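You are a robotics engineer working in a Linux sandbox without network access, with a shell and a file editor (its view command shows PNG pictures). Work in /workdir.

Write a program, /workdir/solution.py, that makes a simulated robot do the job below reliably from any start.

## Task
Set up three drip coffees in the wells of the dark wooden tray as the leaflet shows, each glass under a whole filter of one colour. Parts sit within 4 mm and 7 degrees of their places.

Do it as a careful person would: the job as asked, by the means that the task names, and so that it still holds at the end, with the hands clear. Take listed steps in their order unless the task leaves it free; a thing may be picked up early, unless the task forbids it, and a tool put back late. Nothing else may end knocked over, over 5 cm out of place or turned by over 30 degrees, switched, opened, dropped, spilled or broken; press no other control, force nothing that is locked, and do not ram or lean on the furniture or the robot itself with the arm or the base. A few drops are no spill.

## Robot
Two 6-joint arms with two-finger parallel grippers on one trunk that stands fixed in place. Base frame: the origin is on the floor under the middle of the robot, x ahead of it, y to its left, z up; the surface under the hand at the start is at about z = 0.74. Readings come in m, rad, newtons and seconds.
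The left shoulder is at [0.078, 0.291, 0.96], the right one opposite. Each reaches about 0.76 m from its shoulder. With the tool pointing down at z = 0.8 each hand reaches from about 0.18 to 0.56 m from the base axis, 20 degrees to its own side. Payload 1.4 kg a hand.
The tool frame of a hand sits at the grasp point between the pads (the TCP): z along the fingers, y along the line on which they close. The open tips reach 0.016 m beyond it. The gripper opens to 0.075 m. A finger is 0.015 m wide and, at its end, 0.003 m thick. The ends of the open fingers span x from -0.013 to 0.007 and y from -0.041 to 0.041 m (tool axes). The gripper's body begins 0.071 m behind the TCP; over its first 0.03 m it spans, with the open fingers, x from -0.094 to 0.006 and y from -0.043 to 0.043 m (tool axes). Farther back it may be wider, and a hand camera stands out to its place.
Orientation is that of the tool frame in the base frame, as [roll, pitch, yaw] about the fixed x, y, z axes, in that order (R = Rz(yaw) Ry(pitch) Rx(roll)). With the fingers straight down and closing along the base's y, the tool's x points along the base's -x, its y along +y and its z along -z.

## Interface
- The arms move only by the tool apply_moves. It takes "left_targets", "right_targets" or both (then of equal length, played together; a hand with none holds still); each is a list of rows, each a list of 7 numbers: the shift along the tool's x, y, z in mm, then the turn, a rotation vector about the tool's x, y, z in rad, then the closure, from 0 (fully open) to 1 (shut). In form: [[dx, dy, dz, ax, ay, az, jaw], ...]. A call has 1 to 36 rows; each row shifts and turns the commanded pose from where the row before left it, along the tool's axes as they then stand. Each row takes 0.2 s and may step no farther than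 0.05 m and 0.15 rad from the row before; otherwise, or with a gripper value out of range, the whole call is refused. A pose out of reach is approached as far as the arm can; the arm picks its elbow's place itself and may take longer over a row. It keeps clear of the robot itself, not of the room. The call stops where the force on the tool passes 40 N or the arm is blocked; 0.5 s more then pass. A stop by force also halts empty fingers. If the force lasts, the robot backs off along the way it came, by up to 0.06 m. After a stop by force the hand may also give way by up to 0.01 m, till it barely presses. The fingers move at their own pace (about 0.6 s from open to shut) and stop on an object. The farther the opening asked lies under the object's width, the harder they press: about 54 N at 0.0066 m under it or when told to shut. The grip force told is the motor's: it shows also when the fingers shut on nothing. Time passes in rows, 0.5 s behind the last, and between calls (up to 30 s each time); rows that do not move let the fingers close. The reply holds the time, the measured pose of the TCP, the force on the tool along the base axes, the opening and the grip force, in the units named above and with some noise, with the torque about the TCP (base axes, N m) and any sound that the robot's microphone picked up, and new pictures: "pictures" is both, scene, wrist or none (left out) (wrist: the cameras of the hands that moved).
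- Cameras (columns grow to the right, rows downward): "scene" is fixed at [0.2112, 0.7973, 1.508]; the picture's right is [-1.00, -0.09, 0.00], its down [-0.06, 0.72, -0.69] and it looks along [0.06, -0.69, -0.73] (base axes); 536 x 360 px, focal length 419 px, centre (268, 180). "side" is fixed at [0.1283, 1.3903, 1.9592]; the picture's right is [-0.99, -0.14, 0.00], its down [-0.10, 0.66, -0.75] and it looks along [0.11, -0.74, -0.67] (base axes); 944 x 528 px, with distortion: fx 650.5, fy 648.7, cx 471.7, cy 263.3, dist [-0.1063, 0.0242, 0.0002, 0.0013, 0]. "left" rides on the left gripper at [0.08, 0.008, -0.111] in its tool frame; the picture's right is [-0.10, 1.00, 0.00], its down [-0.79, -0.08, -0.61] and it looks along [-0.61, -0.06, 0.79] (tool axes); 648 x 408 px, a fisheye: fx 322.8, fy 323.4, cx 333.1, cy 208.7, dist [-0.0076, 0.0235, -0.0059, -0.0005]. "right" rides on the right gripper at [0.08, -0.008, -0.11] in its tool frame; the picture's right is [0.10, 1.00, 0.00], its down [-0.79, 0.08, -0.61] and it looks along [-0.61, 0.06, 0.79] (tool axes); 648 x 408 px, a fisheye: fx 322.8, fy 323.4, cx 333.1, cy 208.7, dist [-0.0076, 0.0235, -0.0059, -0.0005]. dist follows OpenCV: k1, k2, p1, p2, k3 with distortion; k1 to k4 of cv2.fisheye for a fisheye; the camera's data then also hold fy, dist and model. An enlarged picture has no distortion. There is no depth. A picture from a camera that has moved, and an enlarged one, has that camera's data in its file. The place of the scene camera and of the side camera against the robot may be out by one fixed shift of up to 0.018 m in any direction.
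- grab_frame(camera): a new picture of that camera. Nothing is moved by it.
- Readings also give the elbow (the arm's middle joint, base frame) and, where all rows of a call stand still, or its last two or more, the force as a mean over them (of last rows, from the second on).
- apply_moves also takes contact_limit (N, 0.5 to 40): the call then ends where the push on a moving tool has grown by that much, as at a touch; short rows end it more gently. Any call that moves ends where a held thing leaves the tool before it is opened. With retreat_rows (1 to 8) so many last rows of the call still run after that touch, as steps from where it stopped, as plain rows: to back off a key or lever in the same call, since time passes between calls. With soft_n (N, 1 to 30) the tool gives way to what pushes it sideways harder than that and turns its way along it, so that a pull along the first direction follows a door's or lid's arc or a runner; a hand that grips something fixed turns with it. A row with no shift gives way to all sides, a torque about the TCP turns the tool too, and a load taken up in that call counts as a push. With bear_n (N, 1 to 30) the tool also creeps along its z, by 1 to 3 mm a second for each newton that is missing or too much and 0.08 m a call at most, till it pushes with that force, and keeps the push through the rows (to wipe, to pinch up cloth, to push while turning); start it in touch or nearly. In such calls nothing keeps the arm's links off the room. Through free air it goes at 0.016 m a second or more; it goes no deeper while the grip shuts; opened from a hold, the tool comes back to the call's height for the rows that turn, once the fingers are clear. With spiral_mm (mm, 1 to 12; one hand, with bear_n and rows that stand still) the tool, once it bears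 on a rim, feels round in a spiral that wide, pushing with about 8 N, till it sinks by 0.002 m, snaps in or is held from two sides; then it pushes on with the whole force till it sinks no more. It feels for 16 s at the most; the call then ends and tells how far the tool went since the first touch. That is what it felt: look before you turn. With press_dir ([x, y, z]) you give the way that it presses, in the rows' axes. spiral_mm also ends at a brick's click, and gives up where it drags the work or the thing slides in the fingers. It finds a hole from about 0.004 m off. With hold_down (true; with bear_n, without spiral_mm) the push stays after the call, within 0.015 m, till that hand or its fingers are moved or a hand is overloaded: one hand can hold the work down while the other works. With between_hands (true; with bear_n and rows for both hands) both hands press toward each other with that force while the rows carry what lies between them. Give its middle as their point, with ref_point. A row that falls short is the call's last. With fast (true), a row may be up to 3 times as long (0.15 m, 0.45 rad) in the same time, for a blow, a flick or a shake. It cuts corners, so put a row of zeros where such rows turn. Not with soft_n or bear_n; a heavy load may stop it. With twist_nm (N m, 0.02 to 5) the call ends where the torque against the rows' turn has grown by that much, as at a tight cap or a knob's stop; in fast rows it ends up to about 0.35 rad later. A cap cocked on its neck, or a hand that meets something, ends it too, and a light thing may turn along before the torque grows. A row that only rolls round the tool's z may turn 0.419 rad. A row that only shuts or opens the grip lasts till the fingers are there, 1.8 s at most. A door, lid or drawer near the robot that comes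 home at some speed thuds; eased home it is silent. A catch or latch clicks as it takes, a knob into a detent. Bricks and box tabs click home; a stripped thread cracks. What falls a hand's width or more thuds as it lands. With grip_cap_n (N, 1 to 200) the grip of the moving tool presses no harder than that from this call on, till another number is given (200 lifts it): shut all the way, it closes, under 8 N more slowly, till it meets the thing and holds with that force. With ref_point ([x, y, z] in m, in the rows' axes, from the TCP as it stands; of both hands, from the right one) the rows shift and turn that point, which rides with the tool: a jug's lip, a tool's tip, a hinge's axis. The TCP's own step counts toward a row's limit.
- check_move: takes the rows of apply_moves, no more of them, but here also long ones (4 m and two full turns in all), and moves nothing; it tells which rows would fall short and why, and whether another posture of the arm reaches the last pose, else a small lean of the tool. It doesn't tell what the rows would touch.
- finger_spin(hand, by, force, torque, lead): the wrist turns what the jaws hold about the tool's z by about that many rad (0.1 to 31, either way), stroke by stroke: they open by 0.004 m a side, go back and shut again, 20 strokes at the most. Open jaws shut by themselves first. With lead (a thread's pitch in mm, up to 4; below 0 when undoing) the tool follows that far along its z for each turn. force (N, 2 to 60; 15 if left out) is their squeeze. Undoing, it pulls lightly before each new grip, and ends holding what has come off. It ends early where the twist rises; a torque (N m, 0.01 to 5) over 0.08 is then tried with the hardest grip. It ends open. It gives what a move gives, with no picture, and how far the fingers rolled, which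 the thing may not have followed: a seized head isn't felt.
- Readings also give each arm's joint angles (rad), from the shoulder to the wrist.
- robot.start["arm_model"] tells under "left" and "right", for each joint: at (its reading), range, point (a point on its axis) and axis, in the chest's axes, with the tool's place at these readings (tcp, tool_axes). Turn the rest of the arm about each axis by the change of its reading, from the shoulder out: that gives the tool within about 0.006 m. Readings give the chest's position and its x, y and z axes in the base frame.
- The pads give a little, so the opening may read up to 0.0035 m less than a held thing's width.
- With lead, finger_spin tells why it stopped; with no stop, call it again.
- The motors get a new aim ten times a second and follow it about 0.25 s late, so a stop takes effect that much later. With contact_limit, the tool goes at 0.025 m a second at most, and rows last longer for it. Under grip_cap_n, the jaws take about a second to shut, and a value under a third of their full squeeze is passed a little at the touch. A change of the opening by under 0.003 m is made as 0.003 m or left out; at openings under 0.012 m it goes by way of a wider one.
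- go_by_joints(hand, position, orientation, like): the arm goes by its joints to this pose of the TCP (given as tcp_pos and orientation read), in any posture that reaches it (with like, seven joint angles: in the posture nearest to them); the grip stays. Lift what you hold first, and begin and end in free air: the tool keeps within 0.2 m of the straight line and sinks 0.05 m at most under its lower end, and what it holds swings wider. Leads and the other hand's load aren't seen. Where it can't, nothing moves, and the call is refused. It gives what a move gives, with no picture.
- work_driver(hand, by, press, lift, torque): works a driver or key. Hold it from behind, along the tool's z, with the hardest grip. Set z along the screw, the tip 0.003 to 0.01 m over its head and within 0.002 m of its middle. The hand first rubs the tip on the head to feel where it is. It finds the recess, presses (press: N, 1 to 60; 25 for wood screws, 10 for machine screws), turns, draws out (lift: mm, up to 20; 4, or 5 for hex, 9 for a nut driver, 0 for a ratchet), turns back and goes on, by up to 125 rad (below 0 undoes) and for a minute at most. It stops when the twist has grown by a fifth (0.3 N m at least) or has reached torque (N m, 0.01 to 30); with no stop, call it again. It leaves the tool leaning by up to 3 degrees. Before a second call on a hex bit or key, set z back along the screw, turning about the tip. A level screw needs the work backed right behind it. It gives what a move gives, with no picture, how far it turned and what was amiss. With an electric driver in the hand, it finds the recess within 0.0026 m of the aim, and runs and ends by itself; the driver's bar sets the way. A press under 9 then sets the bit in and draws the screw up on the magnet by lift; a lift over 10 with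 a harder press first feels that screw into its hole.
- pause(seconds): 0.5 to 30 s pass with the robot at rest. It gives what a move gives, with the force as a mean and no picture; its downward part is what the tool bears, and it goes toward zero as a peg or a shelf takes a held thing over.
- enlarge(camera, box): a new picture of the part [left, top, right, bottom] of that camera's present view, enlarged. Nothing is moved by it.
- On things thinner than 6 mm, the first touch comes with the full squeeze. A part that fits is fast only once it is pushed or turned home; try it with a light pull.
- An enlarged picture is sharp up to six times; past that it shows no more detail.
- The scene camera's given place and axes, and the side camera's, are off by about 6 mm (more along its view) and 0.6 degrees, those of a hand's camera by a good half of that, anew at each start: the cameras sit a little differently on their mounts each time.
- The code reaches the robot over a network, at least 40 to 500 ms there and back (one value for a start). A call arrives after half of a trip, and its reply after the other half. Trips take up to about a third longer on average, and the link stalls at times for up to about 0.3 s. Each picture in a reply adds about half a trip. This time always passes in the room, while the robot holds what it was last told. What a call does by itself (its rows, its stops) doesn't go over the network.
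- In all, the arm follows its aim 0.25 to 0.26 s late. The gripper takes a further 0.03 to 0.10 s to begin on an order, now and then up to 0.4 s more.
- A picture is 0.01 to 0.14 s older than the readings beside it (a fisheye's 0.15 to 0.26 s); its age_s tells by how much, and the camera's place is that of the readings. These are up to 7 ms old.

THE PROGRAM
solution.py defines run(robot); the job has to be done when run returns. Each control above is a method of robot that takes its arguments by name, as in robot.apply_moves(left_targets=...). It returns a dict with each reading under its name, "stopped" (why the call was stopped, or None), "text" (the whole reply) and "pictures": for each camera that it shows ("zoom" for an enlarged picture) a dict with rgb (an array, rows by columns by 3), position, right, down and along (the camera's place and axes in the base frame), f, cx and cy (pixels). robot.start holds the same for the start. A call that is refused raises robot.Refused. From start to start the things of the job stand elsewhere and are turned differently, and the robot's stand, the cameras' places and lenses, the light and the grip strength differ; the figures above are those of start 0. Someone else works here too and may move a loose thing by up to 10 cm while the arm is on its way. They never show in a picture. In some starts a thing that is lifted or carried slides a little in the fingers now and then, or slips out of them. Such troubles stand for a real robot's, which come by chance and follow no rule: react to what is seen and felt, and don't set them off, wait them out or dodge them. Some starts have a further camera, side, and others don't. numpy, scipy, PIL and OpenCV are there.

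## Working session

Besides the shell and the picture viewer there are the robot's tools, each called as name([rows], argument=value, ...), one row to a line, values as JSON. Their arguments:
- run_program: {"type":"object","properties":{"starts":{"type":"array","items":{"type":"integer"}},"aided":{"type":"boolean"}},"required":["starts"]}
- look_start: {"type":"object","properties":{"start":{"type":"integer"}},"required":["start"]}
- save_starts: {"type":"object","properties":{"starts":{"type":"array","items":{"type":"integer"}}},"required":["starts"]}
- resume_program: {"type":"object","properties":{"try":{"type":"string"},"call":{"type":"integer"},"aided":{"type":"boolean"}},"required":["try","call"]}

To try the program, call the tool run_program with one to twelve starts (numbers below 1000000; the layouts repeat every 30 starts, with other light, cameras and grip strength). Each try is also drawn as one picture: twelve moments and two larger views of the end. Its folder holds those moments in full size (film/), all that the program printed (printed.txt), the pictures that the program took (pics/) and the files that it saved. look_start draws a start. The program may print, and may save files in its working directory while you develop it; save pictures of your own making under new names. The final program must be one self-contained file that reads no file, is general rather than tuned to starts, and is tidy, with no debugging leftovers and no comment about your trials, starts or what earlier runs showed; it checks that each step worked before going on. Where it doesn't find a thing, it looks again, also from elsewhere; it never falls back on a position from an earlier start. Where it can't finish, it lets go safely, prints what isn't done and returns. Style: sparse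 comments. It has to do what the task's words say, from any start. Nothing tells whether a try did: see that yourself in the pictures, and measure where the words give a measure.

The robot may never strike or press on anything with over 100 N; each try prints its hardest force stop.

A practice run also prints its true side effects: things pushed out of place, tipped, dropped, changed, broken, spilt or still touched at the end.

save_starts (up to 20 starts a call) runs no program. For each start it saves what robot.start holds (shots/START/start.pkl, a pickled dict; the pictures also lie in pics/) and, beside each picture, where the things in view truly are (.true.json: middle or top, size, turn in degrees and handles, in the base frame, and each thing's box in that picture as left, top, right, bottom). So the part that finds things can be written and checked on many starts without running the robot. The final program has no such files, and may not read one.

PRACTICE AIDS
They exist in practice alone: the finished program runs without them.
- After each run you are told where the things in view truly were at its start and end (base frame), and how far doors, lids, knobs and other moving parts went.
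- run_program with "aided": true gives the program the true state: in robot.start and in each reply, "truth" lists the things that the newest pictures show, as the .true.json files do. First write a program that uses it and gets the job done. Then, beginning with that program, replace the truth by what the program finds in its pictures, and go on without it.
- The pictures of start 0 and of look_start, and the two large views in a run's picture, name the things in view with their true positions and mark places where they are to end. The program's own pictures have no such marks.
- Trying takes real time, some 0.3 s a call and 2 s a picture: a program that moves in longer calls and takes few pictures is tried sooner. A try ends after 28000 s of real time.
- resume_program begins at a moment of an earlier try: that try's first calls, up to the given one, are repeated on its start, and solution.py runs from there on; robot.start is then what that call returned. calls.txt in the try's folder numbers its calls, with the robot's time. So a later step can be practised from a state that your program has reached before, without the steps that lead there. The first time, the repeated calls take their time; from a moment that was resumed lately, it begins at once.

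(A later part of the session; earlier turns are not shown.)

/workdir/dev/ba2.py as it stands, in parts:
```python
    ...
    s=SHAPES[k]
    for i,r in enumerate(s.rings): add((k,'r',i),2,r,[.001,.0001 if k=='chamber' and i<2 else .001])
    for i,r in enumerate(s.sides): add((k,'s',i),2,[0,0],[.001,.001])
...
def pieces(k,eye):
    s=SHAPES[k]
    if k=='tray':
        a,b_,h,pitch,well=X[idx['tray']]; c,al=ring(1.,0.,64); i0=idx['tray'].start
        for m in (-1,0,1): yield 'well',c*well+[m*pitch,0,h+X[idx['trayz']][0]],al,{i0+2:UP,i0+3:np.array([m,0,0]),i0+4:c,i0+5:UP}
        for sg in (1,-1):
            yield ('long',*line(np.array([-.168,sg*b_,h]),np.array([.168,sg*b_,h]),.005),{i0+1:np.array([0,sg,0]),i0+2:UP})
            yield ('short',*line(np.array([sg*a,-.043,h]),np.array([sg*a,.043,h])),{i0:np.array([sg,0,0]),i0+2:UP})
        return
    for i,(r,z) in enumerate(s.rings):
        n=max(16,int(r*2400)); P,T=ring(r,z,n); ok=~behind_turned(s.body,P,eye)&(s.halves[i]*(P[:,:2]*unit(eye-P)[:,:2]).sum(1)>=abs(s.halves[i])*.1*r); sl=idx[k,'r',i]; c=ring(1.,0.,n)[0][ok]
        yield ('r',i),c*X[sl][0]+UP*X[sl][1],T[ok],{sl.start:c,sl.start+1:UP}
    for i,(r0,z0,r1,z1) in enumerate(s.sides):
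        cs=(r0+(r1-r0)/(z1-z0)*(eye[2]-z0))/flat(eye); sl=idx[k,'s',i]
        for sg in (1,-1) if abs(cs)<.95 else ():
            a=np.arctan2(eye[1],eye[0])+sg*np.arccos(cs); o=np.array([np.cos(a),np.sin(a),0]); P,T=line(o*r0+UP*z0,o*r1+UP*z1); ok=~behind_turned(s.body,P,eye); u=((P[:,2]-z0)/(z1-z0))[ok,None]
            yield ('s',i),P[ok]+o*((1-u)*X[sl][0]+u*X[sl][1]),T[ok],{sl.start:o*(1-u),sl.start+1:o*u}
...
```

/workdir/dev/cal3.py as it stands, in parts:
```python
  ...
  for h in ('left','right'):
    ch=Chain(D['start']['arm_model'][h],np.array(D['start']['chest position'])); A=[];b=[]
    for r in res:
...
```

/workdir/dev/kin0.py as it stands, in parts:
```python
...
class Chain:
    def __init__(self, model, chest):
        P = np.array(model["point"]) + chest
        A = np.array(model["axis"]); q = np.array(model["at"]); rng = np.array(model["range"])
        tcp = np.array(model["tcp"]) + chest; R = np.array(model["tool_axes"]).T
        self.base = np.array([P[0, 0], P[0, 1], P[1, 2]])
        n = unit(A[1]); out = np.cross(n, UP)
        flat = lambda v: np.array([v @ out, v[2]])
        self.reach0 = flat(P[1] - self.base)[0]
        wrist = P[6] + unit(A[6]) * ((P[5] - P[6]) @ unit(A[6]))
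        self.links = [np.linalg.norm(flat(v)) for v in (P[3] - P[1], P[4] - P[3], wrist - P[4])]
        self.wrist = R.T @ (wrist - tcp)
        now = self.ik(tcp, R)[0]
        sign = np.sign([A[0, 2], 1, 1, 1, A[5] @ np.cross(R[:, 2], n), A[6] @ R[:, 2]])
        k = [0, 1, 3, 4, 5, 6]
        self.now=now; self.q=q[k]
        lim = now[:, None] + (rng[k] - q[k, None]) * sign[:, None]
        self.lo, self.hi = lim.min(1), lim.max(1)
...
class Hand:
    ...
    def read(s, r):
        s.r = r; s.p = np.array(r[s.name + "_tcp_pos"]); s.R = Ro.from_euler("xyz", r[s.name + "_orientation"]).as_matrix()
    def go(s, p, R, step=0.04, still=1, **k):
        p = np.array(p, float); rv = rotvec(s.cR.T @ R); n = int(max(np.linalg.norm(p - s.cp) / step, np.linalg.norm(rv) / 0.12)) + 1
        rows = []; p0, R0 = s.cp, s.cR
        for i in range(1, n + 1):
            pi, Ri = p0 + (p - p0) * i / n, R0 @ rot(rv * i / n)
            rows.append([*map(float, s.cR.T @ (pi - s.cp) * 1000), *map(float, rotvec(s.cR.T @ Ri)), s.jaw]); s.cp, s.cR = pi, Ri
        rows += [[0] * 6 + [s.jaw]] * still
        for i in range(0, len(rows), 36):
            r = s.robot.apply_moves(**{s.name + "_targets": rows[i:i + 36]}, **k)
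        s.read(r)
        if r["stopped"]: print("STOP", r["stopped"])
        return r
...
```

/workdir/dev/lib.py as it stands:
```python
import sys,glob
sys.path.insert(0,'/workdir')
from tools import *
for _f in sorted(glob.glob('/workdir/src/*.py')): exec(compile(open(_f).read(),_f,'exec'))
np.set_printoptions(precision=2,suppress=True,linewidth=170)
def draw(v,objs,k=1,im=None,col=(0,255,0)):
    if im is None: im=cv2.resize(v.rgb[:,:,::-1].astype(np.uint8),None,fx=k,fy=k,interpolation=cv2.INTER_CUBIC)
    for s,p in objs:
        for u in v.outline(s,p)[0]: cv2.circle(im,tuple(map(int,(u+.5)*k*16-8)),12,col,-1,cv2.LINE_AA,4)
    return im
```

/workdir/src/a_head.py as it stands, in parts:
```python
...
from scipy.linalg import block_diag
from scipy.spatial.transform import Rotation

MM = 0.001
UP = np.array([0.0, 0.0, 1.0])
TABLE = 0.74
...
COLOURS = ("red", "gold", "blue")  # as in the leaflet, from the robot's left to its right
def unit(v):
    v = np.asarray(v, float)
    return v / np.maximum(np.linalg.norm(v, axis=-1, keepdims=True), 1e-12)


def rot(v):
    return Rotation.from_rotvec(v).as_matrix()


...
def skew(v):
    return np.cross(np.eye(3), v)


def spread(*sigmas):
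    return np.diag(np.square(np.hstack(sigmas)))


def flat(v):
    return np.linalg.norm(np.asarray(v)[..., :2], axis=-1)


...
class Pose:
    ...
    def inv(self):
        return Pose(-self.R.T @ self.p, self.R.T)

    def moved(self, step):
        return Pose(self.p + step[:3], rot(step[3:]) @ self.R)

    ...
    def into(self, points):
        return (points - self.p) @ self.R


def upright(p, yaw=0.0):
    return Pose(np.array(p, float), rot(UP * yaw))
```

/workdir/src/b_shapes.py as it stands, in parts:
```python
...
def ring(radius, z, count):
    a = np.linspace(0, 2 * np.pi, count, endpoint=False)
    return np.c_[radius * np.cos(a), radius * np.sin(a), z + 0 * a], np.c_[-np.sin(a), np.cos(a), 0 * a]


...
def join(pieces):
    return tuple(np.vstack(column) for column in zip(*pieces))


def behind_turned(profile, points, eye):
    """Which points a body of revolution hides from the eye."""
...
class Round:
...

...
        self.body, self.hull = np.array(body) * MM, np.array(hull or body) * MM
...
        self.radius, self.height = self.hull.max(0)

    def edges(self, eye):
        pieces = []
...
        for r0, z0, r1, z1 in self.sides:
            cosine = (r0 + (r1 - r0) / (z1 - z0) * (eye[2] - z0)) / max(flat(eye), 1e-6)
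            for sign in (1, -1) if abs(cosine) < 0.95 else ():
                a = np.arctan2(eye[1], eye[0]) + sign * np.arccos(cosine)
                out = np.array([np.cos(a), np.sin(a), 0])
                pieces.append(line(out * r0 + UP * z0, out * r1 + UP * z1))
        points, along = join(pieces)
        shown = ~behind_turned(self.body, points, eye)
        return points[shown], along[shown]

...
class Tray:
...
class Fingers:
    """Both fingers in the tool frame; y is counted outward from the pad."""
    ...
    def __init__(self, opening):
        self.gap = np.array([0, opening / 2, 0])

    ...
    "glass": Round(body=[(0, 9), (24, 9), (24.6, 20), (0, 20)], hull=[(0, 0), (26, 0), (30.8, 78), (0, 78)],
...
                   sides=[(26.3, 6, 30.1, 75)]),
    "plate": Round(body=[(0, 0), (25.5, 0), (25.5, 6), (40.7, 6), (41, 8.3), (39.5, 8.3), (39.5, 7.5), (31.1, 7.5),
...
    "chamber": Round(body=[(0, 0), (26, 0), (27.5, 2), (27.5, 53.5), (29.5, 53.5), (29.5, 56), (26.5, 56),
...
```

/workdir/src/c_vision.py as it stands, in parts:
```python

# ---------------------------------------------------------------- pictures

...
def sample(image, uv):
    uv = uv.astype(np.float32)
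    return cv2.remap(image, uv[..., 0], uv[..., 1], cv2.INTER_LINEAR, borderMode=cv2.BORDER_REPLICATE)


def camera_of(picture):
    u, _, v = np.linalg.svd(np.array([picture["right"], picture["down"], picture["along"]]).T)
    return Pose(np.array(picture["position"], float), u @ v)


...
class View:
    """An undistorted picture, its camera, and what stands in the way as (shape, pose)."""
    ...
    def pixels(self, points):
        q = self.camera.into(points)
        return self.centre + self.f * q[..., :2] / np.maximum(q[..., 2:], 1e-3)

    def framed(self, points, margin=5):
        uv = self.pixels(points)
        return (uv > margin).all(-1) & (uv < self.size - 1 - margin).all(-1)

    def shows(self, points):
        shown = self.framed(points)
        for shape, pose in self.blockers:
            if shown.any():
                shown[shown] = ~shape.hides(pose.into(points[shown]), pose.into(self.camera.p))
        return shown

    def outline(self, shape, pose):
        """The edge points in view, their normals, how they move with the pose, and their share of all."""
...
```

View /workdir/v/b.png

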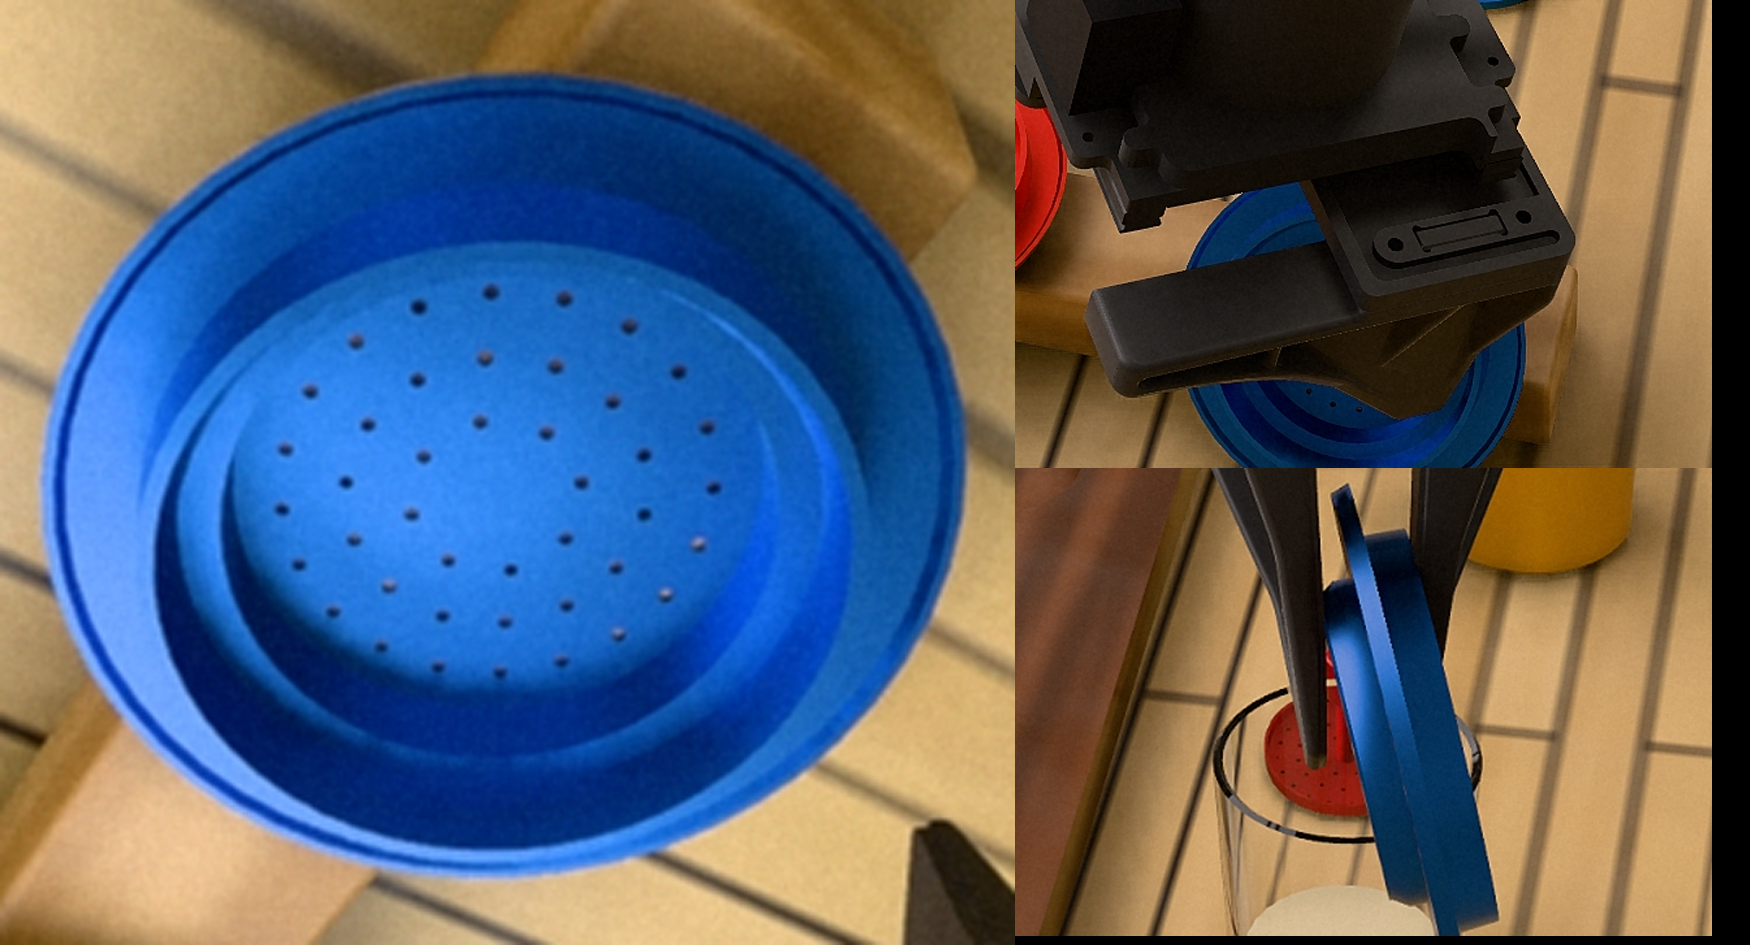

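```bash
cd /workdir && python3 - <<'EOF'
s=open('src/b_shapes.py').read()
s=s.replace('''    def __init__(self, body, rings, sides=(), hull=None):
        self.body, self.hull = np.array(body) * MM, np.array(hull or body) * MM
        self.rings, self.sides = np.array(rings) * MM, np.array(sides) * MM
''','''    def __init__(self, body, rings, near=(), far=(), sides=(), hull=None):
        self.body, self.hull = np.array(body) * MM, np.array(hull or body) * MM
        self.rings, self.sides = np.array([*rings, *near, *far]) * MM, np.array(sides) * MM
        self.halves = [0] * len(rings) + [1] * len(near) + [-1] * len(far)
''')
s=s.replace('''        pieces = [ring(r, z, max(16, int(r * 2400))) for r, z in self.rings]
''','''        pieces = []
        for (r, z), half in zip(self.rings, self.halves):
            points, along = ring(r, z, max(16, int(r * 2400)))
            kept = half * (points[:, :2] * unit(eye - points)[:, :2]).sum(1) >= abs(half) * 0.1 * r
            pieces.append((points[kept], along[kept]))
''')
s=s.replace('''(39.5, 7.5), (32, 7.5),
                         (32, 16), (30, 16), (29, 7.5), (24, 7.5), (24, 1.5), (0, 1.5)],
                   rings=[(41, 8.3), (32, 16), (30, 16)]),''','''(39.5, 7.5), (31.1, 7.5),
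                         (31.1, 15.5), (29.8, 15.5), (29.8, 7.5), (24.5, 7.5), (24.5, 1.5), (0, 1.5)],
                   rings=[(41, 8.3)], near=[(31.1, 15.5)], far=[(29.8, 15.5), (24.5, 7.5)]),''')
s=s.replace('''rings=[(30.3, 77.2), (28.35, 77.2), (24.6, 20), (24, 9), (25.9, 2.4)],''','''rings=[(30.3, 77.15), (28.35, 77.15)], near=[(24.1, 9), (25.9, 2.5)], far=[(24.6, 20)],''')
open('src/b_shapes.py','w').write(s)
s=open('dev/ba2.py').read()
s=s.replace("ok=~behind_turned(s.body,P,eye); sl=idx[k,'r',i]","ok=~behind_turned(s.body,P,eye)&(s.halves[i]*(P[:,:2]*unit(eye-P)[:,:2]).sum(1)>=abs(s.halves[i])*.1*r); sl=idx[k,'r',i]")
s=s.replace("[.001,.001 if not (k=='chamber' and i==3) else .01]","[.001,.0001 if k=='chamber' and i<2 else .001]")
open('dev/ba2.py','w').write(s)
EOF
python3 dev/ba2.py | grep -E "glass|plate|chamber"
```

```text
('glass', 'r', 0) [30.3  77.15] -> [30.31 76.81] +- [0.03 0.11] [0.76 0.44]
('glass', 'r', 1) [28.35 77.15] -> [28.34 76.92] +- [0.03 0.11] [0.76 0.45]
('glass', 'r', 2) [24.1  9. ] -> [24.77  9.51] +- [0.12 0.18] [0.65 0.56]
('glass', 'r', 3) [25.9  2.5] -> [26.04  2.57] +- [0.1  0.17] [0.58 0.7 ]
('glass', 'r', 4) [24.6 20. ] -> [24.22 20.46] +- [0.09 0.17] [0.59 0.57]
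('glass', 's', 0) [0. 0.] -> [0.05 0.06] +- [0.06 0.05] [0.59 0.48]
('plate', 'r', 0) [41.   8.3] -> [40.94  7.95] +- [0.04 0.18] [0.72 0.55]
('plate', 'r', 1) [31.1 15.5] -> [31.94 15.24] +- [0.08 0.21] [0.79 0.42]
('plate', 'r', 2) [29.8 15.5] -> [30.24 15.49] +- [0.08 0.21] [0.81 0.42]
('plate', 'r', 3) [24.5  7.5] -> [24.87  7.66] +- [0.09 0.23] [0.72 0.44]
('chamber', 'r', 0) [26.5 56. ] -> [26.52 56.06] +- [0.02 0.07] [0.92 0.29]
('chamber', 'r', 1) [29.5 56. ] -> [29.51 55.95] +- [0.02 0.07] [0.8  0.36]
('chamber', 'r', 2) [27.5  2. ] -> [27.55  1.8 ] +- [0.04 0.11] [0.9  0.27]
('chamber', 's', 0) [0. 0.] -> [-0.02  0.  ] +- [0.04 0.06] [0.82 0.36]
```

```bash
cd /workdir && python3 - <<'EOF'
s=open('src/b_shapes.py').read()
s=s.replace('''(39.5, 7.5), (31.1, 7.5),
                         (31.1, 15.5), (29.8, 15.5), (29.8, 7.5), (24.5, 7.5), (24.5, 1.5), (0, 1.5)],
                   rings=[(41, 8.3)], near=[(31.1, 15.5)], far=[(29.8, 15.5), (24.5, 7.5)]),''','''(39.5, 7.5), (31.8, 7.5),
                         (31.8, 15.4), (30.2, 15.4), (29.8, 7.6), (24.9, 7.6), (24.5, 1.5), (0, 1.5)],
                   rings=[(41, 8.1)], near=[(31.85, 15.4)], far=[(30.2, 15.45), (24.9, 7.65)]),''').replace('(41, 8.3), (39.5, 8.3)','(41, 8.1), (39.5, 8.1)')
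s=s.replace('''rings=[(30.3, 77.15), (28.35, 77.15)], near=[(24.1, 9), (25.9, 2.5)], far=[(24.6, 20)],''','''rings=[(30.3, 76.9), (28.35, 76.9)], near=[(24.6, 9.3), (26, 2.5)], far=[(24.3, 20.4)],''')
open('src/b_shapes.py','w').write(s)
EOF
cat > dev/col.py <<'EOF'
from lib import *
import collections
B,mount,X=pickle.load(open('dev/ba2.pkl','rb'))
Ds={st:pickle.load(open(f'runs/008_start{st}/cal.pkl','rb')) for st in (0,2,7,12)}
PR={'glass':[(12,20.5)],'chamber':[(28,56),(14,56)],'lid':[(20,9),(3,27.4),(7,22)],'press':[(16,1.6),(2,32.5)],'plate':[(36,7.6),(10,1.6)],'tray':[(40,18)]}
S=collections.defaultdict(list)
for b in B:
    D=Ds[b['st']]; d=D['views'][b['i']]; v=View(d['pic'],b['cam'],[(Fingers(d['op']),b['cam']@mount[b['st'],d['hand']].inv())])
    px=v.rgb[::6,::6].reshape(-1,3); wood=px[(px[:,0]>1.3*px[:,2])&(px[:,1]>.7*px[:,0])&(px[:,0]>120)]; ref=np.median(wood,0); S['wood'].append(ref)
    for j,t in enumerate(D['truth']):
        k=t['name'].split()[-1]; x=X[b['st'],j]; pose=upright([*x[:2],t['foot_top_z'][0]],x[2])
        if v.f/np.linalg.norm(pose.p-v.camera.p)<600: continue
        for i,(r,z) in enumerate(PR[k]):
            P=pose.out(ring(r*MM,z*MM,24)[0]); ok=v.shows(P)
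            if ok.all():
                c=np.median(sample(v.rgb,v.pixels(P)[None])[0],0); S[t['name'],i].append([c.sum()/ref.sum(),(c[0]-c[1])/c.max(),(c[2]-c[1])/c.max(),(c[2]-c[1])/c.max()-(ref[2]-ref[1])/ref.max()])
print(np.percentile(S.pop('wood'),[0,50,100],axis=0))
for k in sorted(S,key=lambda k:(k[0].split()[-1],k[1])): print(k,len(S[k]),*np.percentile(S[k],[2,50,98],axis=0).T)
EOF
python3 dev/col.py
```

```text
[[180.83 148.8  105.57]
 [225.31 188.2  132.44]
 [253.81 227.75 171.41]]
('gold filter chamber', 0) 40 [0.52 0.83 1.23] [0.09 0.2  0.29] [-0.62 -0.39 -0.2 ] [-0.35 -0.17  0.03]
('blue filter chamber', 0) 30 [0.39 0.7  0.99] [-0.33 -0.17 -0.07] [0.16 0.29 0.4 ] [0.41 0.54 0.64]
('red filter chamber', 0) 46 [0.37 0.81 0.94] [0.31 0.5  0.82] [-0.2  -0.05 -0.02] [0.05 0.19 0.24]
('gold filter chamber', 1) 49 [0.05 0.12 0.32] [0.39 0.52 0.64] [-0.6  -0.44 -0.31] [-0.36 -0.18 -0.03]
('blue filter chamber', 1) 34 [0.04 0.07 0.19] [-0.4  -0.21  0.74] [-0.05  0.7   0.96] [0.2  0.96 1.21]
('red filter chamber', 1) 51 [0.06 0.08 0.15] [0.82 0.97 0.99] [-0.13 -0.01  0.01] [0.13 0.23 0.26]
('coffee glass', 0) 99 [1.14 1.23 1.45] [0.   0.06 0.09] [-0.17 -0.14 -0.08] [0.04 0.1  0.17]
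('gold filter lid', 0) 41 [0.3  1.03 1.13] [0.05 0.16 0.39] [-0.66 -0.26 -0.17] [-0.4  -0.02  0.07]
('blue filter lid', 0) 28 [0.5  0.89 0.98] [-0.31 -0.19 -0.05] [0.24 0.36 0.43] [0.48 0.59 0.68]
('red filter lid', 0) 25 [0.24 0.76 0.9 ] [0.5  0.59 0.91] [-0.13 -0.03 -0.01] [0.13 0.21 0.24]
('gold filter lid', 1) 56 [0.22 0.65 0.89] [0.04 0.07 0.22] [-0.34 -0.05 -0.01] [-0.07  0.19  0.25]
('red filter lid', 1) 32 [0.23 0.61 0.83] [0.01 0.09 0.21] [-0.2  -0.03  0.01] [0.07 0.22 0.27]
('blue filter lid', 1) 30 [0.38 0.71 0.9 ] [-0.03  0.05  0.15] [-0.13 -0.02  0.06] [0.11 0.21 0.31]
('gold filter lid', 2) 52 [0.18 0.4  0.68] [0.1  0.2  0.32] [-0.64 -0.4  -0.21] [-0.39 -0.15  0.05]
('red filter lid', 2) 30 [0.18 0.27 0.53] [0.21 0.54 0.69] [-0.4  -0.15 -0.06] [-0.15  0.09  0.19]
('blue filter lid', 2) 29 [0.22 0.36 0.62] [-0.18 -0.06  0.33] [-0.26  0.25  0.44] [-0.03  0.47  0.7 ]
('red filter plate', 0) 24 [0.29 0.51 0.83] [0.54 0.78 0.89] [-0.12 -0.07 -0.02] [0.14 0.18 0.24]
('gold filter plate', 0) 29 [0.53 0.87 1.14] [0.14 0.24 0.31] [-0.6  -0.4  -0.21] [-0.34 -0.18  0.04]
('blue filter plate', 0) 13 [0.34 0.41 0.85] [-0.47 -0.37 -0.23] [0.35 0.46 0.53] [0.58 0.71 0.79]
('red filter plate', 1) 29 [0.3  0.77 0.98] [0.41 0.61 0.9 ] [-0.12 -0.03 -0.01] [0.14 0.21 0.25]
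('gold filter plate', 1) 33 [0.47 1.07 1.26] [0.1  0.17 0.37] [-0.66 -0.25 -0.16] [-0.43 -0.01  0.1 ]
('blue filter plate', 1) 18 [0.25 0.41 0.96] [-0.49 -0.36 -0.15] [0.18 0.47 0.55] [0.41 0.72 0.82]
('gold filter press', 0) 55 [0.57 0.87 1.32] [0.11 0.23 0.3 ] [-0.68 -0.47 -0.2 ] [-0.39 -0.22  0.05]
('blue filter press', 0) 38 [0.37 0.71 1.01] [-0.45 -0.32 -0.14] [0.26 0.43 0.49] [0.47 0.67 0.76]
('red filter press', 0) 59 [0.29 0.45 0.91] [0.47 0.81 0.88] [-0.13 -0.08 -0.02] [0.11 0.16 0.23]
('gold filter press', 1) 57 [0.61 1.   1.33] [0.1  0.18 0.23] [-0.64 -0.32 -0.18] [-0.36 -0.09  0.06]
('blue filter press', 1) 38 [0.42 0.9  1.06] [-0.46 -0.23 -0.11] [0.2  0.36 0.45] [0.43 0.61 0.71]
('red filter press', 1) 62 [0.32 0.6  0.94] [0.44 0.69 0.86] [-0.13 -0.07 -0.02] [0.1  0.17 0.23]
('coffee tray', 0) 50 [0.48 0.87 1.05] [0.08 0.15 0.38] [-0.22 -0.07 -0.05] [0.01 0.17 0.21]
```

```bash
cd /workdir && cat >> src/c_vision.py <<'EOF'

    def colour(self, pose, radius, z):
        points = pose.out(ring(radius, z, 32)[0])
        points = points[self.shows(points)]
        return np.median(sample(self.rgb, self.pixels(points)[None])[0], 0) if len(points) > 7 else None

    def circles(self, level, cell=2 * MM):
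        """Level circles as (centre, radius), as they would lie at this height; the clearest first."""
        x, y = np.meshgrid(np.arange(0.08, 0.92, cell), np.arange(-0.72, 0.72, cell), indexing="ij")
        ground = np.dstack([x, y, level + 0 * x])
        seen = self.framed(ground) & (np.linalg.norm(ground - self.camera.p, axis=2) < self.f / 500)
        if seen.sum() < 1000:
            return []
        left, top, width, height = cv2.boundingRect(seen.astype(np.uint8))
        ground, seen = ground[top:top + height, left:left + width], seen[top:top + height, left:left + width]
        uv = self.pixels(ground)
        tones, light = sample(self.tones, uv), sample(self.light, uv)
        gx, gy = (cv2.Scharr(tones, -1, *d) / (32 * light[..., None]) for d in ((1, 0), (0, 1)))
        scale = seen / ((gx * gx + gy * gy).sum(2) + 0.025 ** 2)
        fields = [(f.sum(2) * scale).astype(np.float32) for f in (gx * gx - gy * gy, 2 * gx * gy)]
        radii, scores = np.geomspace(0.021, 0.05, 22), []
        for radius in radii / cell:
            v, u = np.mgrid[-27:28, -27:28]
            band = np.exp(-0.5 * ((np.hypot(u, v) - radius) / 0.6) ** 2)
            turn = band / band.sum() * np.exp(2j * np.arctan2(v, u))
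            scores.append(sum(cv2.filter2D(f, -1, k, borderType=cv2.BORDER_CONSTANT)
                              for f, k in zip(fields, (turn.real, turn.imag))))
        scores = np.array(scores)
        peaks = np.argwhere((scores > 0.2) & (scores == maximum_filter(scores, (5, 7, 7))))
        peaks = sorted(map(tuple, peaks), key=lambda peak: -scores[peak])[:24]
        return [(ground[i, j], radii[k]) for k, i, j in peaks]


def tint(rgb):
    red, green, blue = rgb / max(rgb.max(), 1)
    if blue - red > 0.2:
        return "blue"
    if red - blue < 0.22:
        return "pale"
    return "gold" if green - blue > 0.4 * (red - blue) else "red"


def colour_of(view, kind, pose):
    """The colour of a part of this kind at this pose, or None if the picture there is unlike it."""
    radius, z = np.array({"glass": (14, 20.5), "plate": (36, 8), "chamber": (28, 56), "press": (17, 2),
                          "lid": (21, 9)}[kind]) * MM
    rgb = view.colour(pose, radius, z)
    if rgb is None:
        return None
    if kind == "glass":
        return "clear" if rgb.min() > max(110, 0.68 * rgb.max()) and rgb[0] >= rgb[2] else None
    if kind == "chamber":
        inside = view.colour(pose, 0.6 * radius, z)
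        if inside is None or inside.sum() > 0.6 * rgb.sum():
            return None
    return tint(rgb) if tint(rgb) in COLOURS else None
EOF
sed -i 's/^from scipy.spatial.transform import Rotation/from scipy.ndimage import maximum_filter\nfrom scipy.spatial import ConvexHull\nfrom scipy.spatial.transform import Rotation/' src/a_head.py
cat > src/d_arm.py <<'EOF'


# ---------------------------------------------------------------- arms

class Belief:
    """One Kalman state for the errors of both arms and the places of all things."""

    def __init__(self):
        self.x, self.P = np.zeros(0), np.zeros((0, 0))

    def add(self, sigmas):
        index = len(self.x) + np.arange(len(sigmas))
        self.x, self.P = np.r_[self.x, np.zeros(len(sigmas))], block_diag(self.P, spread(sigmas))
        return index

    def forget(self, index, mean, sigmas, keep=0.0):
        self.x[index] = keep * self.x[index] + (1 - keep) * np.asarray(mean)
        self.P[index] *= keep
        self.P[:, index] *= keep
        self.P[index, index] += (1 - keep ** 2) * np.square(sigmas)

    def slope(self, function, index, x):
        value, H = function(x), np.zeros((6, len(x)))
        for i in index:
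            H[:, i] = (function(x + 1e-6 * (np.arange(len(x)) == i)) - value) / 1e-6
        return value, H

    def update(self, misfit, index, weights, noise, limit):
        """Drives weights @ misfit(x) toward zero, unless that is too unlikely."""
        x = self.x
        for _ in range(2):
            value, H = self.slope(misfit, index, x)
            value, H = weights @ (value + H @ (self.x - x)), weights @ H
            S = H @ self.P @ H.T + noise
            gain = np.linalg.solve(S, H @ self.P).T
            x = self.x - gain @ value
        if value @ np.linalg.solve(S, value) > limit:
            return False
        P = self.P - gain @ S @ gain.T
        self.x, self.P = x, (P + P.T) / 2
        return True


class Chain:
    """An arm as six angles: swing, shoulder, elbow, wrist pitch, wrist yaw and roll."""

    def __init__(self, model, chest):
        points, axes = np.array(model["point"]) + chest, unit(model["axis"])
        tool = Pose(np.array(model["tcp"]) + chest, np.array(model["tool_axes"]).T)
        self.base = np.r_[points[0, :2], points[1, 2]]
        plane = np.array([np.cross(axes[1], UP), UP])
        wrist = points[6] + axes[6] * ((points[5] - points[6]) @ axes[6])
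        self.offset = plane[0] @ (points[1] - self.base)
        self.links = np.linalg.norm(np.diff([points[1], points[3], points[4], wrist], axis=0) @ plane.T, axis=1)
        self.wrist = tool.into(wrist)
        sign = np.sign([axes[0, 2], 1, 1, 1, axes[5] @ np.cross(tool.R[:, 2], axes[1]), axes[6] @ tool.R[:, 2]])
        room = (np.array(model["range"]) - np.array(model["at"])[:, None])[[0, 1, 3, 4, 5, 6]]
        self.low, self.high = np.sort(self.angles(tool)[:, None] + room * sign[:, None]).T

    def solve(self, p, R):
        """The angles for many poses at once, and the reach left over."""
        w = p + R @ self.wrist - self.base
        swing = np.arctan2(w[..., 1], w[..., 0])
        out = np.stack([np.cos(swing), np.sin(swing), 0 * swing], -1)
        across, y, z = np.cross(UP, out), R[..., 1], R[..., 2]
        pitch = np.arctan2((z * out).sum(-1), z[..., 2]) % (2 * np.pi)
        yaw = np.arcsin(np.clip((z * across).sum(-1), -1, 1))
        side = unit(np.cross(across, z))
        roll = np.arctan2(-(y * side).sum(-1), (y * np.cross(z, side)).sum(-1))
        a, b, c = self.links
        r, h = (w * out).sum(-1) - self.offset - c * np.sin(pitch), w[..., 2] - c * np.cos(pitch)
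        elbow = np.arccos(np.clip((r * r + h * h - a * a - b * b) / (2 * a * b), -1, 1))
        shoulder = np.arctan2(r, h) - np.arctan2(b * np.sin(elbow), a + b * np.cos(elbow))
        return np.stack([swing, shoulder, elbow, pitch - shoulder - elbow, yaw, roll], -1), a + b - np.hypot(r, h)

    def angles(self, pose):
        return self.solve(pose.p, pose.R)[0]

    def pose(self, angles):
        pitch = np.cumsum(angles[1:4])
        out = np.array([np.cos(angles[0]), np.sin(angles[0]), 0])
        wrist = self.base + out * (self.offset + np.sin(pitch) @ self.links) + UP * (np.cos(pitch) @ self.links)
        R = Rotation.from_euler("ZYX", [angles[0], pitch[2], -angles[4]]).as_matrix() @ rot(angles[5] * UP)
        return Pose(wrist - R @ self.wrist, R)

    def swing(self, p):
        return np.arctan2(p[1] - self.base[1], p[0] - self.base[0])


class Trouble(Exception):
    pass


@dataclass
class Shot:
    arm: object
    picture: dict
    angles: np.ndarray
    opening: float


class Arm:
    """Moves in true poses: the belief holds how far the joints, the tool and the base are from their readings."""
    STEADY = np.repeat([0.04, 0.003, 0.02, 0.004], [6, 3, 3, 3])
    PASSING = np.repeat([0.0012, 0.005], 3)
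    FRICTION = np.radians([0.3, 0.8, 0.5, 0.55, 0.55, 0.45])
    WIDEST = 0.075

    def __init__(self, robot, name, belief):
        self.robot, self.name, self.belief = robot, name, belief
        self.side = 1 if name == "left" else -1
        self.chain = Chain(robot.start["arm_model"][name], np.array(robot.start["chest position"]))
        self.index = belief.add(np.r_[self.STEADY, self.PASSING])
        self.take(robot.start)
        self.aim, self.seen_at = self.chain.pose(self.angles), self.angles
        self.jaw, self.load, self.grip = 0.0, None, None
        self.lens = robot.start["pictures"][name]
        self.mount = self.aim.inv() @ camera_of(self.lens)

    def take(self, reply):
        R = Rotation.from_euler("xyz", reply[self.name + "_orientation"]).as_matrix()
        self.angles = self.chain.angles(Pose(np.array(reply[self.name + "_tcp_pos"]), R))
        self.opening = reply[self.name + "_opening"]

    def tool_at(self, angles, x):
        e = x[self.index]
        tool = self.chain.pose(angles + e[:6]) @ Pose(e[6:9], rot(e[9:12]))
        return tool.moved(e[15:] + np.r_[e[12:15], 0, 0, 0])

    def angles_for(self, tool):
        e = self.belief.x[self.index]
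        tool = tool.moved(-e[15:] - np.r_[e[12:15], 0, 0, 0])
        return self.chain.angles(tool @ Pose(e[6:9], rot(e[9:12])).inv()) - e[:6]

    @property
    def tool(self):
        return self.tool_at(self.angles, self.belief.x)

    def arrive(self, angles):
        keep = np.exp(-0.01 - np.linalg.norm(angles - self.seen_at))
        self.belief.forget(self.index[15:], 0, self.PASSING, keep)
        self.seen_at = angles

    def send(self, aims, step=0.03, **options):
        """Runs through these commanded angles; tells why the arm stopped early, if it did."""
        rows, aim = [], self.aim
        low, high = self.chain.low + 0.01, self.chain.high - 0.01
        for goal in (self.chain.pose(np.clip(angles, low, high)) for angles in aims):
            change = goal - aim
            count = int(max(np.linalg.norm(change[:3]) / step, np.linalg.norm(change[3:]) / 0.13)) + 1
            for _ in range(count):
                row = np.r_[change[:3] @ aim.R / MM, change[3:] @ aim.R] / count
                aim = aim.moved(change / count)
                rows.append(([*map(float, row), self.jaw], aim))
        for first in range(0, len(rows), 36):
            targets, reached = zip(*rows[first:first + 36])
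            reply = self.robot.apply_moves(**{self.name + "_targets": list(targets)}, **options)
            self.take(reply)
            self.aim = self.chain.pose(self.angles) if reply["stopped"] else reached[-1]
            if reply["stopped"]:
                raise Trouble(f"the {self.name} arm stopped: {reply['stopped']}")

    def follow(self, tools, step=0.03):
        """Passes through these poses, each joint led by its friction."""
        path = np.array([self.angles] + [self.angles_for(tool) for tool in tools])
        self.send(path[1:] + 0.6 * self.FRICTION * np.clip(np.diff(path, axis=0) / 0.004, -1, 1), step)

    def straight(self, tool, step=0.015):
        start = self.tool
        change = tool - start
        count = int(max(np.linalg.norm(change[:3]) / (0.8 * step), np.linalg.norm(change[3:]) / 0.1)) + 1
        self.follow([start.moved(change * (k + 1) / count) for k in range(count)], step)

    def nudge(self, tool):
        """One step of feedback toward a pose close by."""
        error, lag = self.angles_for(tool) - self.angles, self.chain.angles(self.aim) - self.angles
        turning = (np.abs(error) > 0.003) & (lag * np.sign(error) < 0.2 * self.FRICTION)
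        lag = np.where(turning, 0.2 * self.FRICTION * np.sign(error), lag)
        self.send([self.angles + np.clip(lag, -2 * self.FRICTION, 2 * self.FRICTION) + 0.85 * error], 0.005)

    def open_to(self, width, **options):
        self.jaw = float(np.clip(1 - width / self.WIDEST, 0, 1))
        self.take(self.robot.apply_moves(**{self.name + "_targets": [[0] * 6 + [self.jaw]] * 3}, **options))

    def shoot(self, around=None):
        """An undistorted picture of these points of the tool frame, or a wide one."""
        box = np.array([-210, -200, 210, 40])
        if around is not None:
            q = self.mount.into(around)
            uv = self.lens["f"] * unit(q[:, :2]) * np.arctan2(flat(q), q[:, 2])[:, None]
            box = np.clip(np.r_[uv.min(0), uv.max(0)], [-220, -200, -160, -160], [160, 60, 220, 110])
        box = np.maximum(box + [self.lens["cx"], self.lens["cy"]] * 2, 0)
        reply = self.robot.enlarge(camera=self.name, box=[int(edge) for edge in box])
        self.take(reply)
        return Shot(self, reply["pictures"]["zoom"], self.angles, self.opening)

    def calibrate(self):
        """Finds where the camera truly sits from the outline of the fingers."""
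        shot = self.shoot(np.array([[7, -55, -10], [7, 55, -10], [7, 0, -50], [20, 0, 30]]) * MM)
        lever = np.eye(6)
        lever[:3, 3:] = skew(self.mount.p)
        prior = lever @ spread([0.004] * 3, [0.005] * 3) @ lever.T
        fit = View(shot.picture, self.mount).fit(Fingers(shot.opening), upright([0, 0, 0]), prior)
        if fit is None or fit.quality < 0.7:
            return False
        self.mount = fit.pose.inv() @ self.mount
        return True
EOF
cat > src/e_world.py <<'EOF'


# ---------------------------------------------------------------- what is where

RAIL = 0.024
MARKS = {"glass": [(29.3, 77), (24.5, 20)], "plate": [(41, 8), (31, 15.4)], "chamber": [(26.5, 56), (29.5, 56)],
         "press": [(24.5, 3)], "lid": [(31, 7)], "tray": [(27.3, 18)]}  # the clearest circles, in mm


class Part:
    def __init__(self, belief, kind, colour):
        self.belief, self.kind, self.colour, self.shape = belief, kind, colour, SHAPES[kind]
        self.index = belief.add(np.zeros(4))
        self.standing = False  # its place is known and no hand holds it
        self.slot = None  # which coffee it has become part of
        self.merit = 0.0

    def __str__(self):
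        return f"{self.colour} {self.kind}"

    def pose_in(self, x):
        return upright(x[self.index[:3]], x[self.index[3]])

    @property
    def pose(self):
        return self.pose_in(self.belief.x)

    def put(self, p, sigma, yaw=0.0, z_sigma=0.0003):
        self.belief.forget(self.index, [*p, yaw], [sigma, sigma, z_sigma, 0.2 * (self.kind == "tray")])
        self.standing = True

    def loosen(self, sigma):
        self.belief.P[self.index[:2], self.index[:2]] += sigma ** 2


class World:
    GOOD = 0.5

    def __init__(self, belief):
        self.belief = belief
        self.tray = Part(belief, "tray", "wooden")
        self.parts = [Part(belief, kind, "clear" if kind == "glass" else colour)
                      for kind in KINDS for colour in COLOURS]

    def standing(self):
        return [part for part in [self.tray] + self.parts if part.standing]

    def missing(self):
        return [part for part in [self.tray] + self.parts if not part.standing]

    def aim_view(self, view, shot, subject=None, centre=None):
        """Sets the view's camera as now believed, and all that may hide the subject."""
        arm = shot.arm
        tool = arm.tool_at(shot.angles, self.belief.x)
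        view.camera = tool @ arm.mount
        view.blockers = [(Fingers(shot.opening), tool)]
        if arm.load not in (None, subject):
            view.blockers.append((arm.load.shape, tool @ arm.grip))
        if centre is not None:
            sight = unit(centre - view.camera.p)
            for part in self.standing():
                pose = part.pose
                miss = np.linalg.norm(np.cross(pose.p - view.camera.p, sight))
                if part is not subject and miss < part.shape.radius + subject.shape.radius + 0.06:
                    view.blockers.append((part.shape, pose))

    def misfit(self, shot, part, seen):
        arm = shot.arm
        return (lambda x: arm.tool_at(shot.angles, x) @ arm.mount @ seen - part.pose_in(x)), np.r_[arm.index, part.index]

    def track(self, view, shot, part, slack=(0.001, 0.02)):
        """Fits a part about where it is believed to be."""
        pose = part.pose
        self.aim_view(view, shot, part, pose.p)
        _, H = self.belief.slope(*self.misfit(shot, part, view.camera.inv() @ pose), self.belief.x)
        fit = view.fit(part.shape, pose, H @ self.belief.P @ H.T + spread(np.repeat(slack, 3)))
        if fit is None or fit.share < 0.2 or fit.quality < self.GOOD:
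            return None
        return fit

    def absorb(self, view, shot, part, fit, limit=30):
        sight = fit.pose.p - view.camera.p
        doubt = 0.002 + 0.25 * np.linalg.norm(sight) / (view.f * part.shape.radius)
        floor = block_diag(np.outer(sight, sight) * doubt ** 2 + spread([0.0002] * 3), spread([0.004 + doubt] * 3))
        noise = 1.5 ** 2 * np.eye(6) + fit.grasp @ floor @ fit.grasp.T
        return self.belief.update(*self.misfit(shot, part, view.camera.inv() @ fit.pose), fit.grasp, noise, limit)

    def in_sight(self, view, shot, part):
        """What share of a part's outline the view should show."""
        pose = part.pose
        self.aim_view(view, shot)
        reach = np.linalg.norm(pose.p - view.camera.p)
        if view.f / reach < 600 or not view.framed(pose.p, -view.f * part.shape.radius / reach):
            return 0.0
        self.aim_view(view, shot, part, pose.p)
        return view.outline(part.shape, pose)[3]

    def digest(self, shot, search=False, skip=None):
        """Takes in a picture; gives its view and the things that it confirms."""
        shot.arm.arrive(shot.angles)
        view = View(shot.picture, None)
        self.aim_view(view, shot)
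        confirmed, doubted = [], []
        for part in sorted(self.standing(), key=lambda part: np.linalg.norm(part.pose.p - view.camera.p)):
            share = self.in_sight(view, shot, part) if part is not skip else 0.0
            if share > 0.25:
                fit = self.track(view, shot, part)
                alike = fit and (part.slot is not None or part is self.tray or share < 0.6
                                 or colour_of(view, part.kind, fit.pose) == part.colour)
                if alike and self.absorb(view, shot, part, fit):
                    confirmed.append(part)
                    part.merit = max(part.merit, fit.quality * fit.share)
                elif share > 0.7:
                    doubted.append(part)
        for part in doubted:
            part.merit = 0.0
        if search:
            self.search(view, shot, confirmed)
        self.aim_view(view, shot)
        return view, confirmed

    def guesses(self, view, shot):
        """What each circle in the picture could be, as (kind, pose, prior)."""
        self.aim_view(view, shot)
        eye, level = view.camera.p, TABLE + 0.02
        arm = shot.arm
        _, H = self.belief.slope(lambda x: arm.tool_at(shot.angles, x) @ arm.mount - view.camera, arm.index,
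                                 self.belief.x)
        turn = (H @ self.belief.P @ H.T)[3:, 3:]
        for centre, radius in view.circles(level):
            row = np.r_[UP, np.cross(centre - eye, UP)] @ H
            slack = 0.012 + 2.5 * np.sqrt(row @ self.belief.P @ row)
            for kind, marks in MARKS.items():
                for r, z in np.array(marks) * MM:
                    p = eye + (centre - eye) * r / radius - UP * z
                    if -slack < p[2] - TABLE < slack + RAIL * (kind != "tray"):
                        sight = (p - eye) * 0.03
                        prior = block_diag(np.outer(sight, sight) + spread([0.0015] * 3), turn + spread([0.02] * 3))
                        yield kind, upright(p), prior

    def search(self, view, shot, confirmed):
        """Looks all over a picture for the things that it has not confirmed."""
        found, wells = [], []
        for kind, guess, prior in self.guesses(view, shot):
            if kind == "tray":
                wells.append((guess, prior))
            elif not self.covered(view, guess.p + UP * SHAPES[kind].height / 2, confirmed):
                fit = colour_of(view, kind, guess) and view.fit(SHAPES[kind], guess, prior)
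                colour = fit and colour_of(view, kind, fit.pose)
                if colour and fit.share > 0.6 and fit.quality > self.GOOD + 0.05:
                    found.append((kind, colour, fit))
        for well, prior in wells if self.tray not in confirmed else ():
            for other, _ in wells:
                step = other.p - well.p
                if abs(flat(step) / Tray.pitch - 1) < 0.12 and abs(step[1]) > abs(step[0]):
                    guess = upright(well.p, np.arctan2(step[1], step[0]) % np.pi)
                    fit = view.fit(self.tray.shape, guess, prior + spread([0] * 5, 0.03))
                    if fit and fit.share > 0.55 and fit.quality > self.GOOD + 0.1:
                        found.append(("tray", self.tray.colour, fit))
        camera = view.camera
        for kind, colour, fit in sorted(found, key=lambda entry: -entry[2].quality):
            self.aim_view(view, shot)
            fit.pose = view.camera @ camera.inv() @ fit.pose
            if kind == "tray" or not self.covered(view, fit.pose.p + UP * SHAPES[kind].height / 2, confirmed):
                part = self.identify(kind, colour, fit, confirmed)
                if part and self.settle(view, shot, part, fit):
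                    confirmed.append(part)

    @staticmethod
    def covered(view, point, parts):
        return any(part.kind != "tray" and np.linalg.norm(np.cross(
            part.pose.p + UP * part.shape.height / 2 - view.camera.p, unit(point - view.camera.p))) < 0.022
            for part in parts)

    def identify(self, kind, colour, fit, confirmed):
        """Which thing a new sighting is: one that stood about there, or one that is not where it was."""
        alike = [part for part in [self.tray] + self.parts if (part.kind, part.colour) == (kind, colour)
                 and part.slot is None and part not in confirmed]
        alike.sort(key=lambda part: flat(part.pose.p - fit.pose.p))
        near = [part for part in alike if part.standing and flat(part.pose.p - fit.pose.p) < 0.04]
        lost = [part for part in alike if not part.standing or part.merit == 0]
        weak = [part for part in alike if part.merit + 0.1 < fit.quality * fit.share]
        return next(iter(near + lost + weak), None)

    def settle(self, view, shot, part, fit):
        """Stands a part where it was seen, on what bears it there."""
        before = self.belief.x.copy(), self.belief.P.copy(), part.standing
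        levels = [RAIL, 0.0] if part.kind == "plate" else [0.0]
        if part is not self.tray and self.tray.standing:
            if (np.abs(self.tray.pose.into(fit.pose.p)[:2]) < Tray.half).all():
                levels = [Tray.height]
        for level in levels:
            part.put([*fit.pose.p[:2], TABLE + level], 0.1, np.arctan2(fit.pose.R[1, 0], fit.pose.R[0, 0]))
            if self.absorb(view, shot, part, fit, 20):
                part.merit = fit.quality * fit.share
                return True
        self.belief.x, self.belief.P, part.standing = before
        return False
EOF
cat > dev/t_det.py <<'EOF'
from lib import *
import time
class Rob: pass
B,mounts,X=pickle.load(open('dev/ba2.pkl','rb'))
def report(W,T):
    E=[]
    for t in T:
        k=t['name'].split(); c=[p for p in W.standing() if p.kind==k[-1] and (k[0]=='coffee' or p.colour==k[0])]
        e=min([p.pose.p[:2]-t['centre'][:2] for p in c],key=np.linalg.norm) if c else np.array([np.nan]*2); E.append(e*1e3)
        if not np.linalg.norm(e)<.02: print('   BAD',t['name'],e)
    E=np.array(E); print('  mean',np.nanmean(E,0),'sd',np.nanstd(E,0))
for st in map(int,sys.argv[1:]):
    D=pickle.load(open(f'runs/008_start{st}/cal.pkl','rb')); r=Rob(); r.start=dict(D['start']); r.start['pictures']=start(st)['pictures']
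    b=Belief(); arms={n:Arm(r,n,b) for n in('left','right')}; W=World(b)
    for n,a in arms.items(): a.mount=mounts[st,n]
    for i,d in enumerate([d for d in D['views'] if d['tag']=='wide']):
        a=arms[d['hand']]; t=time.time(); v,c=W.digest(Shot(a,d['pic'],a.chain.angles(Pose(d['p'],d['R'])),d['op']),True)
        print(i,'%.1fs'%(time.time()-t),' '.join(p.colour[0]+p.kind[:2]+'%d'%(p.merit*100) for p in c))
    report(W,D['truth'])
EOF
python3 dev/t_det.py 0
```

```text
0 4.8s rpl82 gpl71 gli51 cgl64
1 2.0s bch82 gpr82 rpr81 gch79 wtr49
2 1.0s gpr86 wtr50 rpr89 gch79 bch86 bli78 gli77
3 1.0s rpl87 gpl71 wtr52 cgl64 bpl88 bpr88 cgl80 cgl58
4 1.0s cgl81 bpl88 rpl87 wtr52 gpl71 cgl64 cgl53
5 0.9s cgl81 bpl90 rpl87 gpl71 cgl64 cgl63
6 1.0s cgl81 bpl90 rpl88 gpl71 cgl66 wtr52
7 1.2s bpr88 gpr86 cgl81 rpr89 wtr73 gch79 cgl66 cgl49
8 1.0s bpr88 gpr86 wtr73 rpr89 gch79 bch86 gli81 bli73
9 0.9s gpl71 cgl75 cgl67
10 0.8s cgl79 gpl71 rpl88 cgl67
11 1.1s bpr88 gpr86 rpr89 wtr73 gch79 gli80 cgl64
12 1.2s gch79 gpr86 wtr73 bpr88 rch85 rli81 gli71
13 1.0s gli71 rch90 bch86 bli82
14 1.0s bli82
15 0.9s gli71 rch91 bli91 rli91
16 0.9s rpr86 gli71 gch79 gpr86 rch91 wtr73
17 1.1s rpr86 gch79 gli71 gpr86 rch91 wtr73 bpr88 bch86 bli91 cgl66
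18 1.2s rpr86 gch83 gli71 gpr86 rch91 wtr73 bli91 bpr88 bch86 cgl61
19 0.8s bli93 rch92 bch88
20 0.9s gli71 gch90 rpr86 rch92 gpr86 wtr73 bch88
21 1.1s rpr86 gch90 gpr86 wtr73 bpr88 bch88
22 1.0s rpr86 gch90 gpr86 wtr73 bpr88 cgl59
23 0.9s rpr88 gpr86 gch90 bpr90 wtr73 cgl59
  mean [-5.73  3.54] sd [2.29 1.06]
```

```bash
cd /workdir && for s in 2 7 12; do python3 dev/t_det.py $s | grep -E "BAD|mean|^[0-2] |^1[23] "; done
```

```text
0 3.6s gli82 bpr87 rpr55 gch84 wtr66 gpr72 cgl57 rli54
1 1.1s rpl92 gpl76
2 1.1s gpl82 cgl57 wtr68 gpr81 cgl75
12 2.9s rli94 bli94
13 1.0s rch95 rli95 gli89 gpr81 wtr84 rpr90 cgl50
   BAD red filter chamber [0.01 0.02]
   BAD red filter press [0.01 0.02]
   BAD red filter lid [0.01 0.02]
   BAD gold filter press [0.01 0.02]
   BAD blue filter lid [0.02 0.02]
  mean [ 6.07 16.63] sd [6.26 2.63]
0 4.9s bli91 rpr84 rch74 gli76 wtr55 rli60 cgl56
1 1.5s wtr55 rpr84 bpr82 rpl67 gpl65
2 1.0s rpl92 bpr85 gpl65 bpl58
12 1.1s rch89 gli76 bli91 gch81
13 1.1s gpr76 rli85 rch89 wtr74 gch81 bli91 gli76 rpr84
  mean [-3.5   1.17] sd [4.02 2.06]
0 2.8s bpr89 bpl80 gpl72
1 1.1s bpl92 bpr89 gpl72 rpl85 gpr57 gli57
2 0.7s bpl93 rpl86 gpl72
12 1.0s gli84 rch93 rpr88 wtr81 gpr80 gch88
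13 0.9s rli95 rch95 gli84 bch93 rpr88 wtr81 bli89 gpr80
  mean [-8.61  3.24] sd [0.44 0.71]
```

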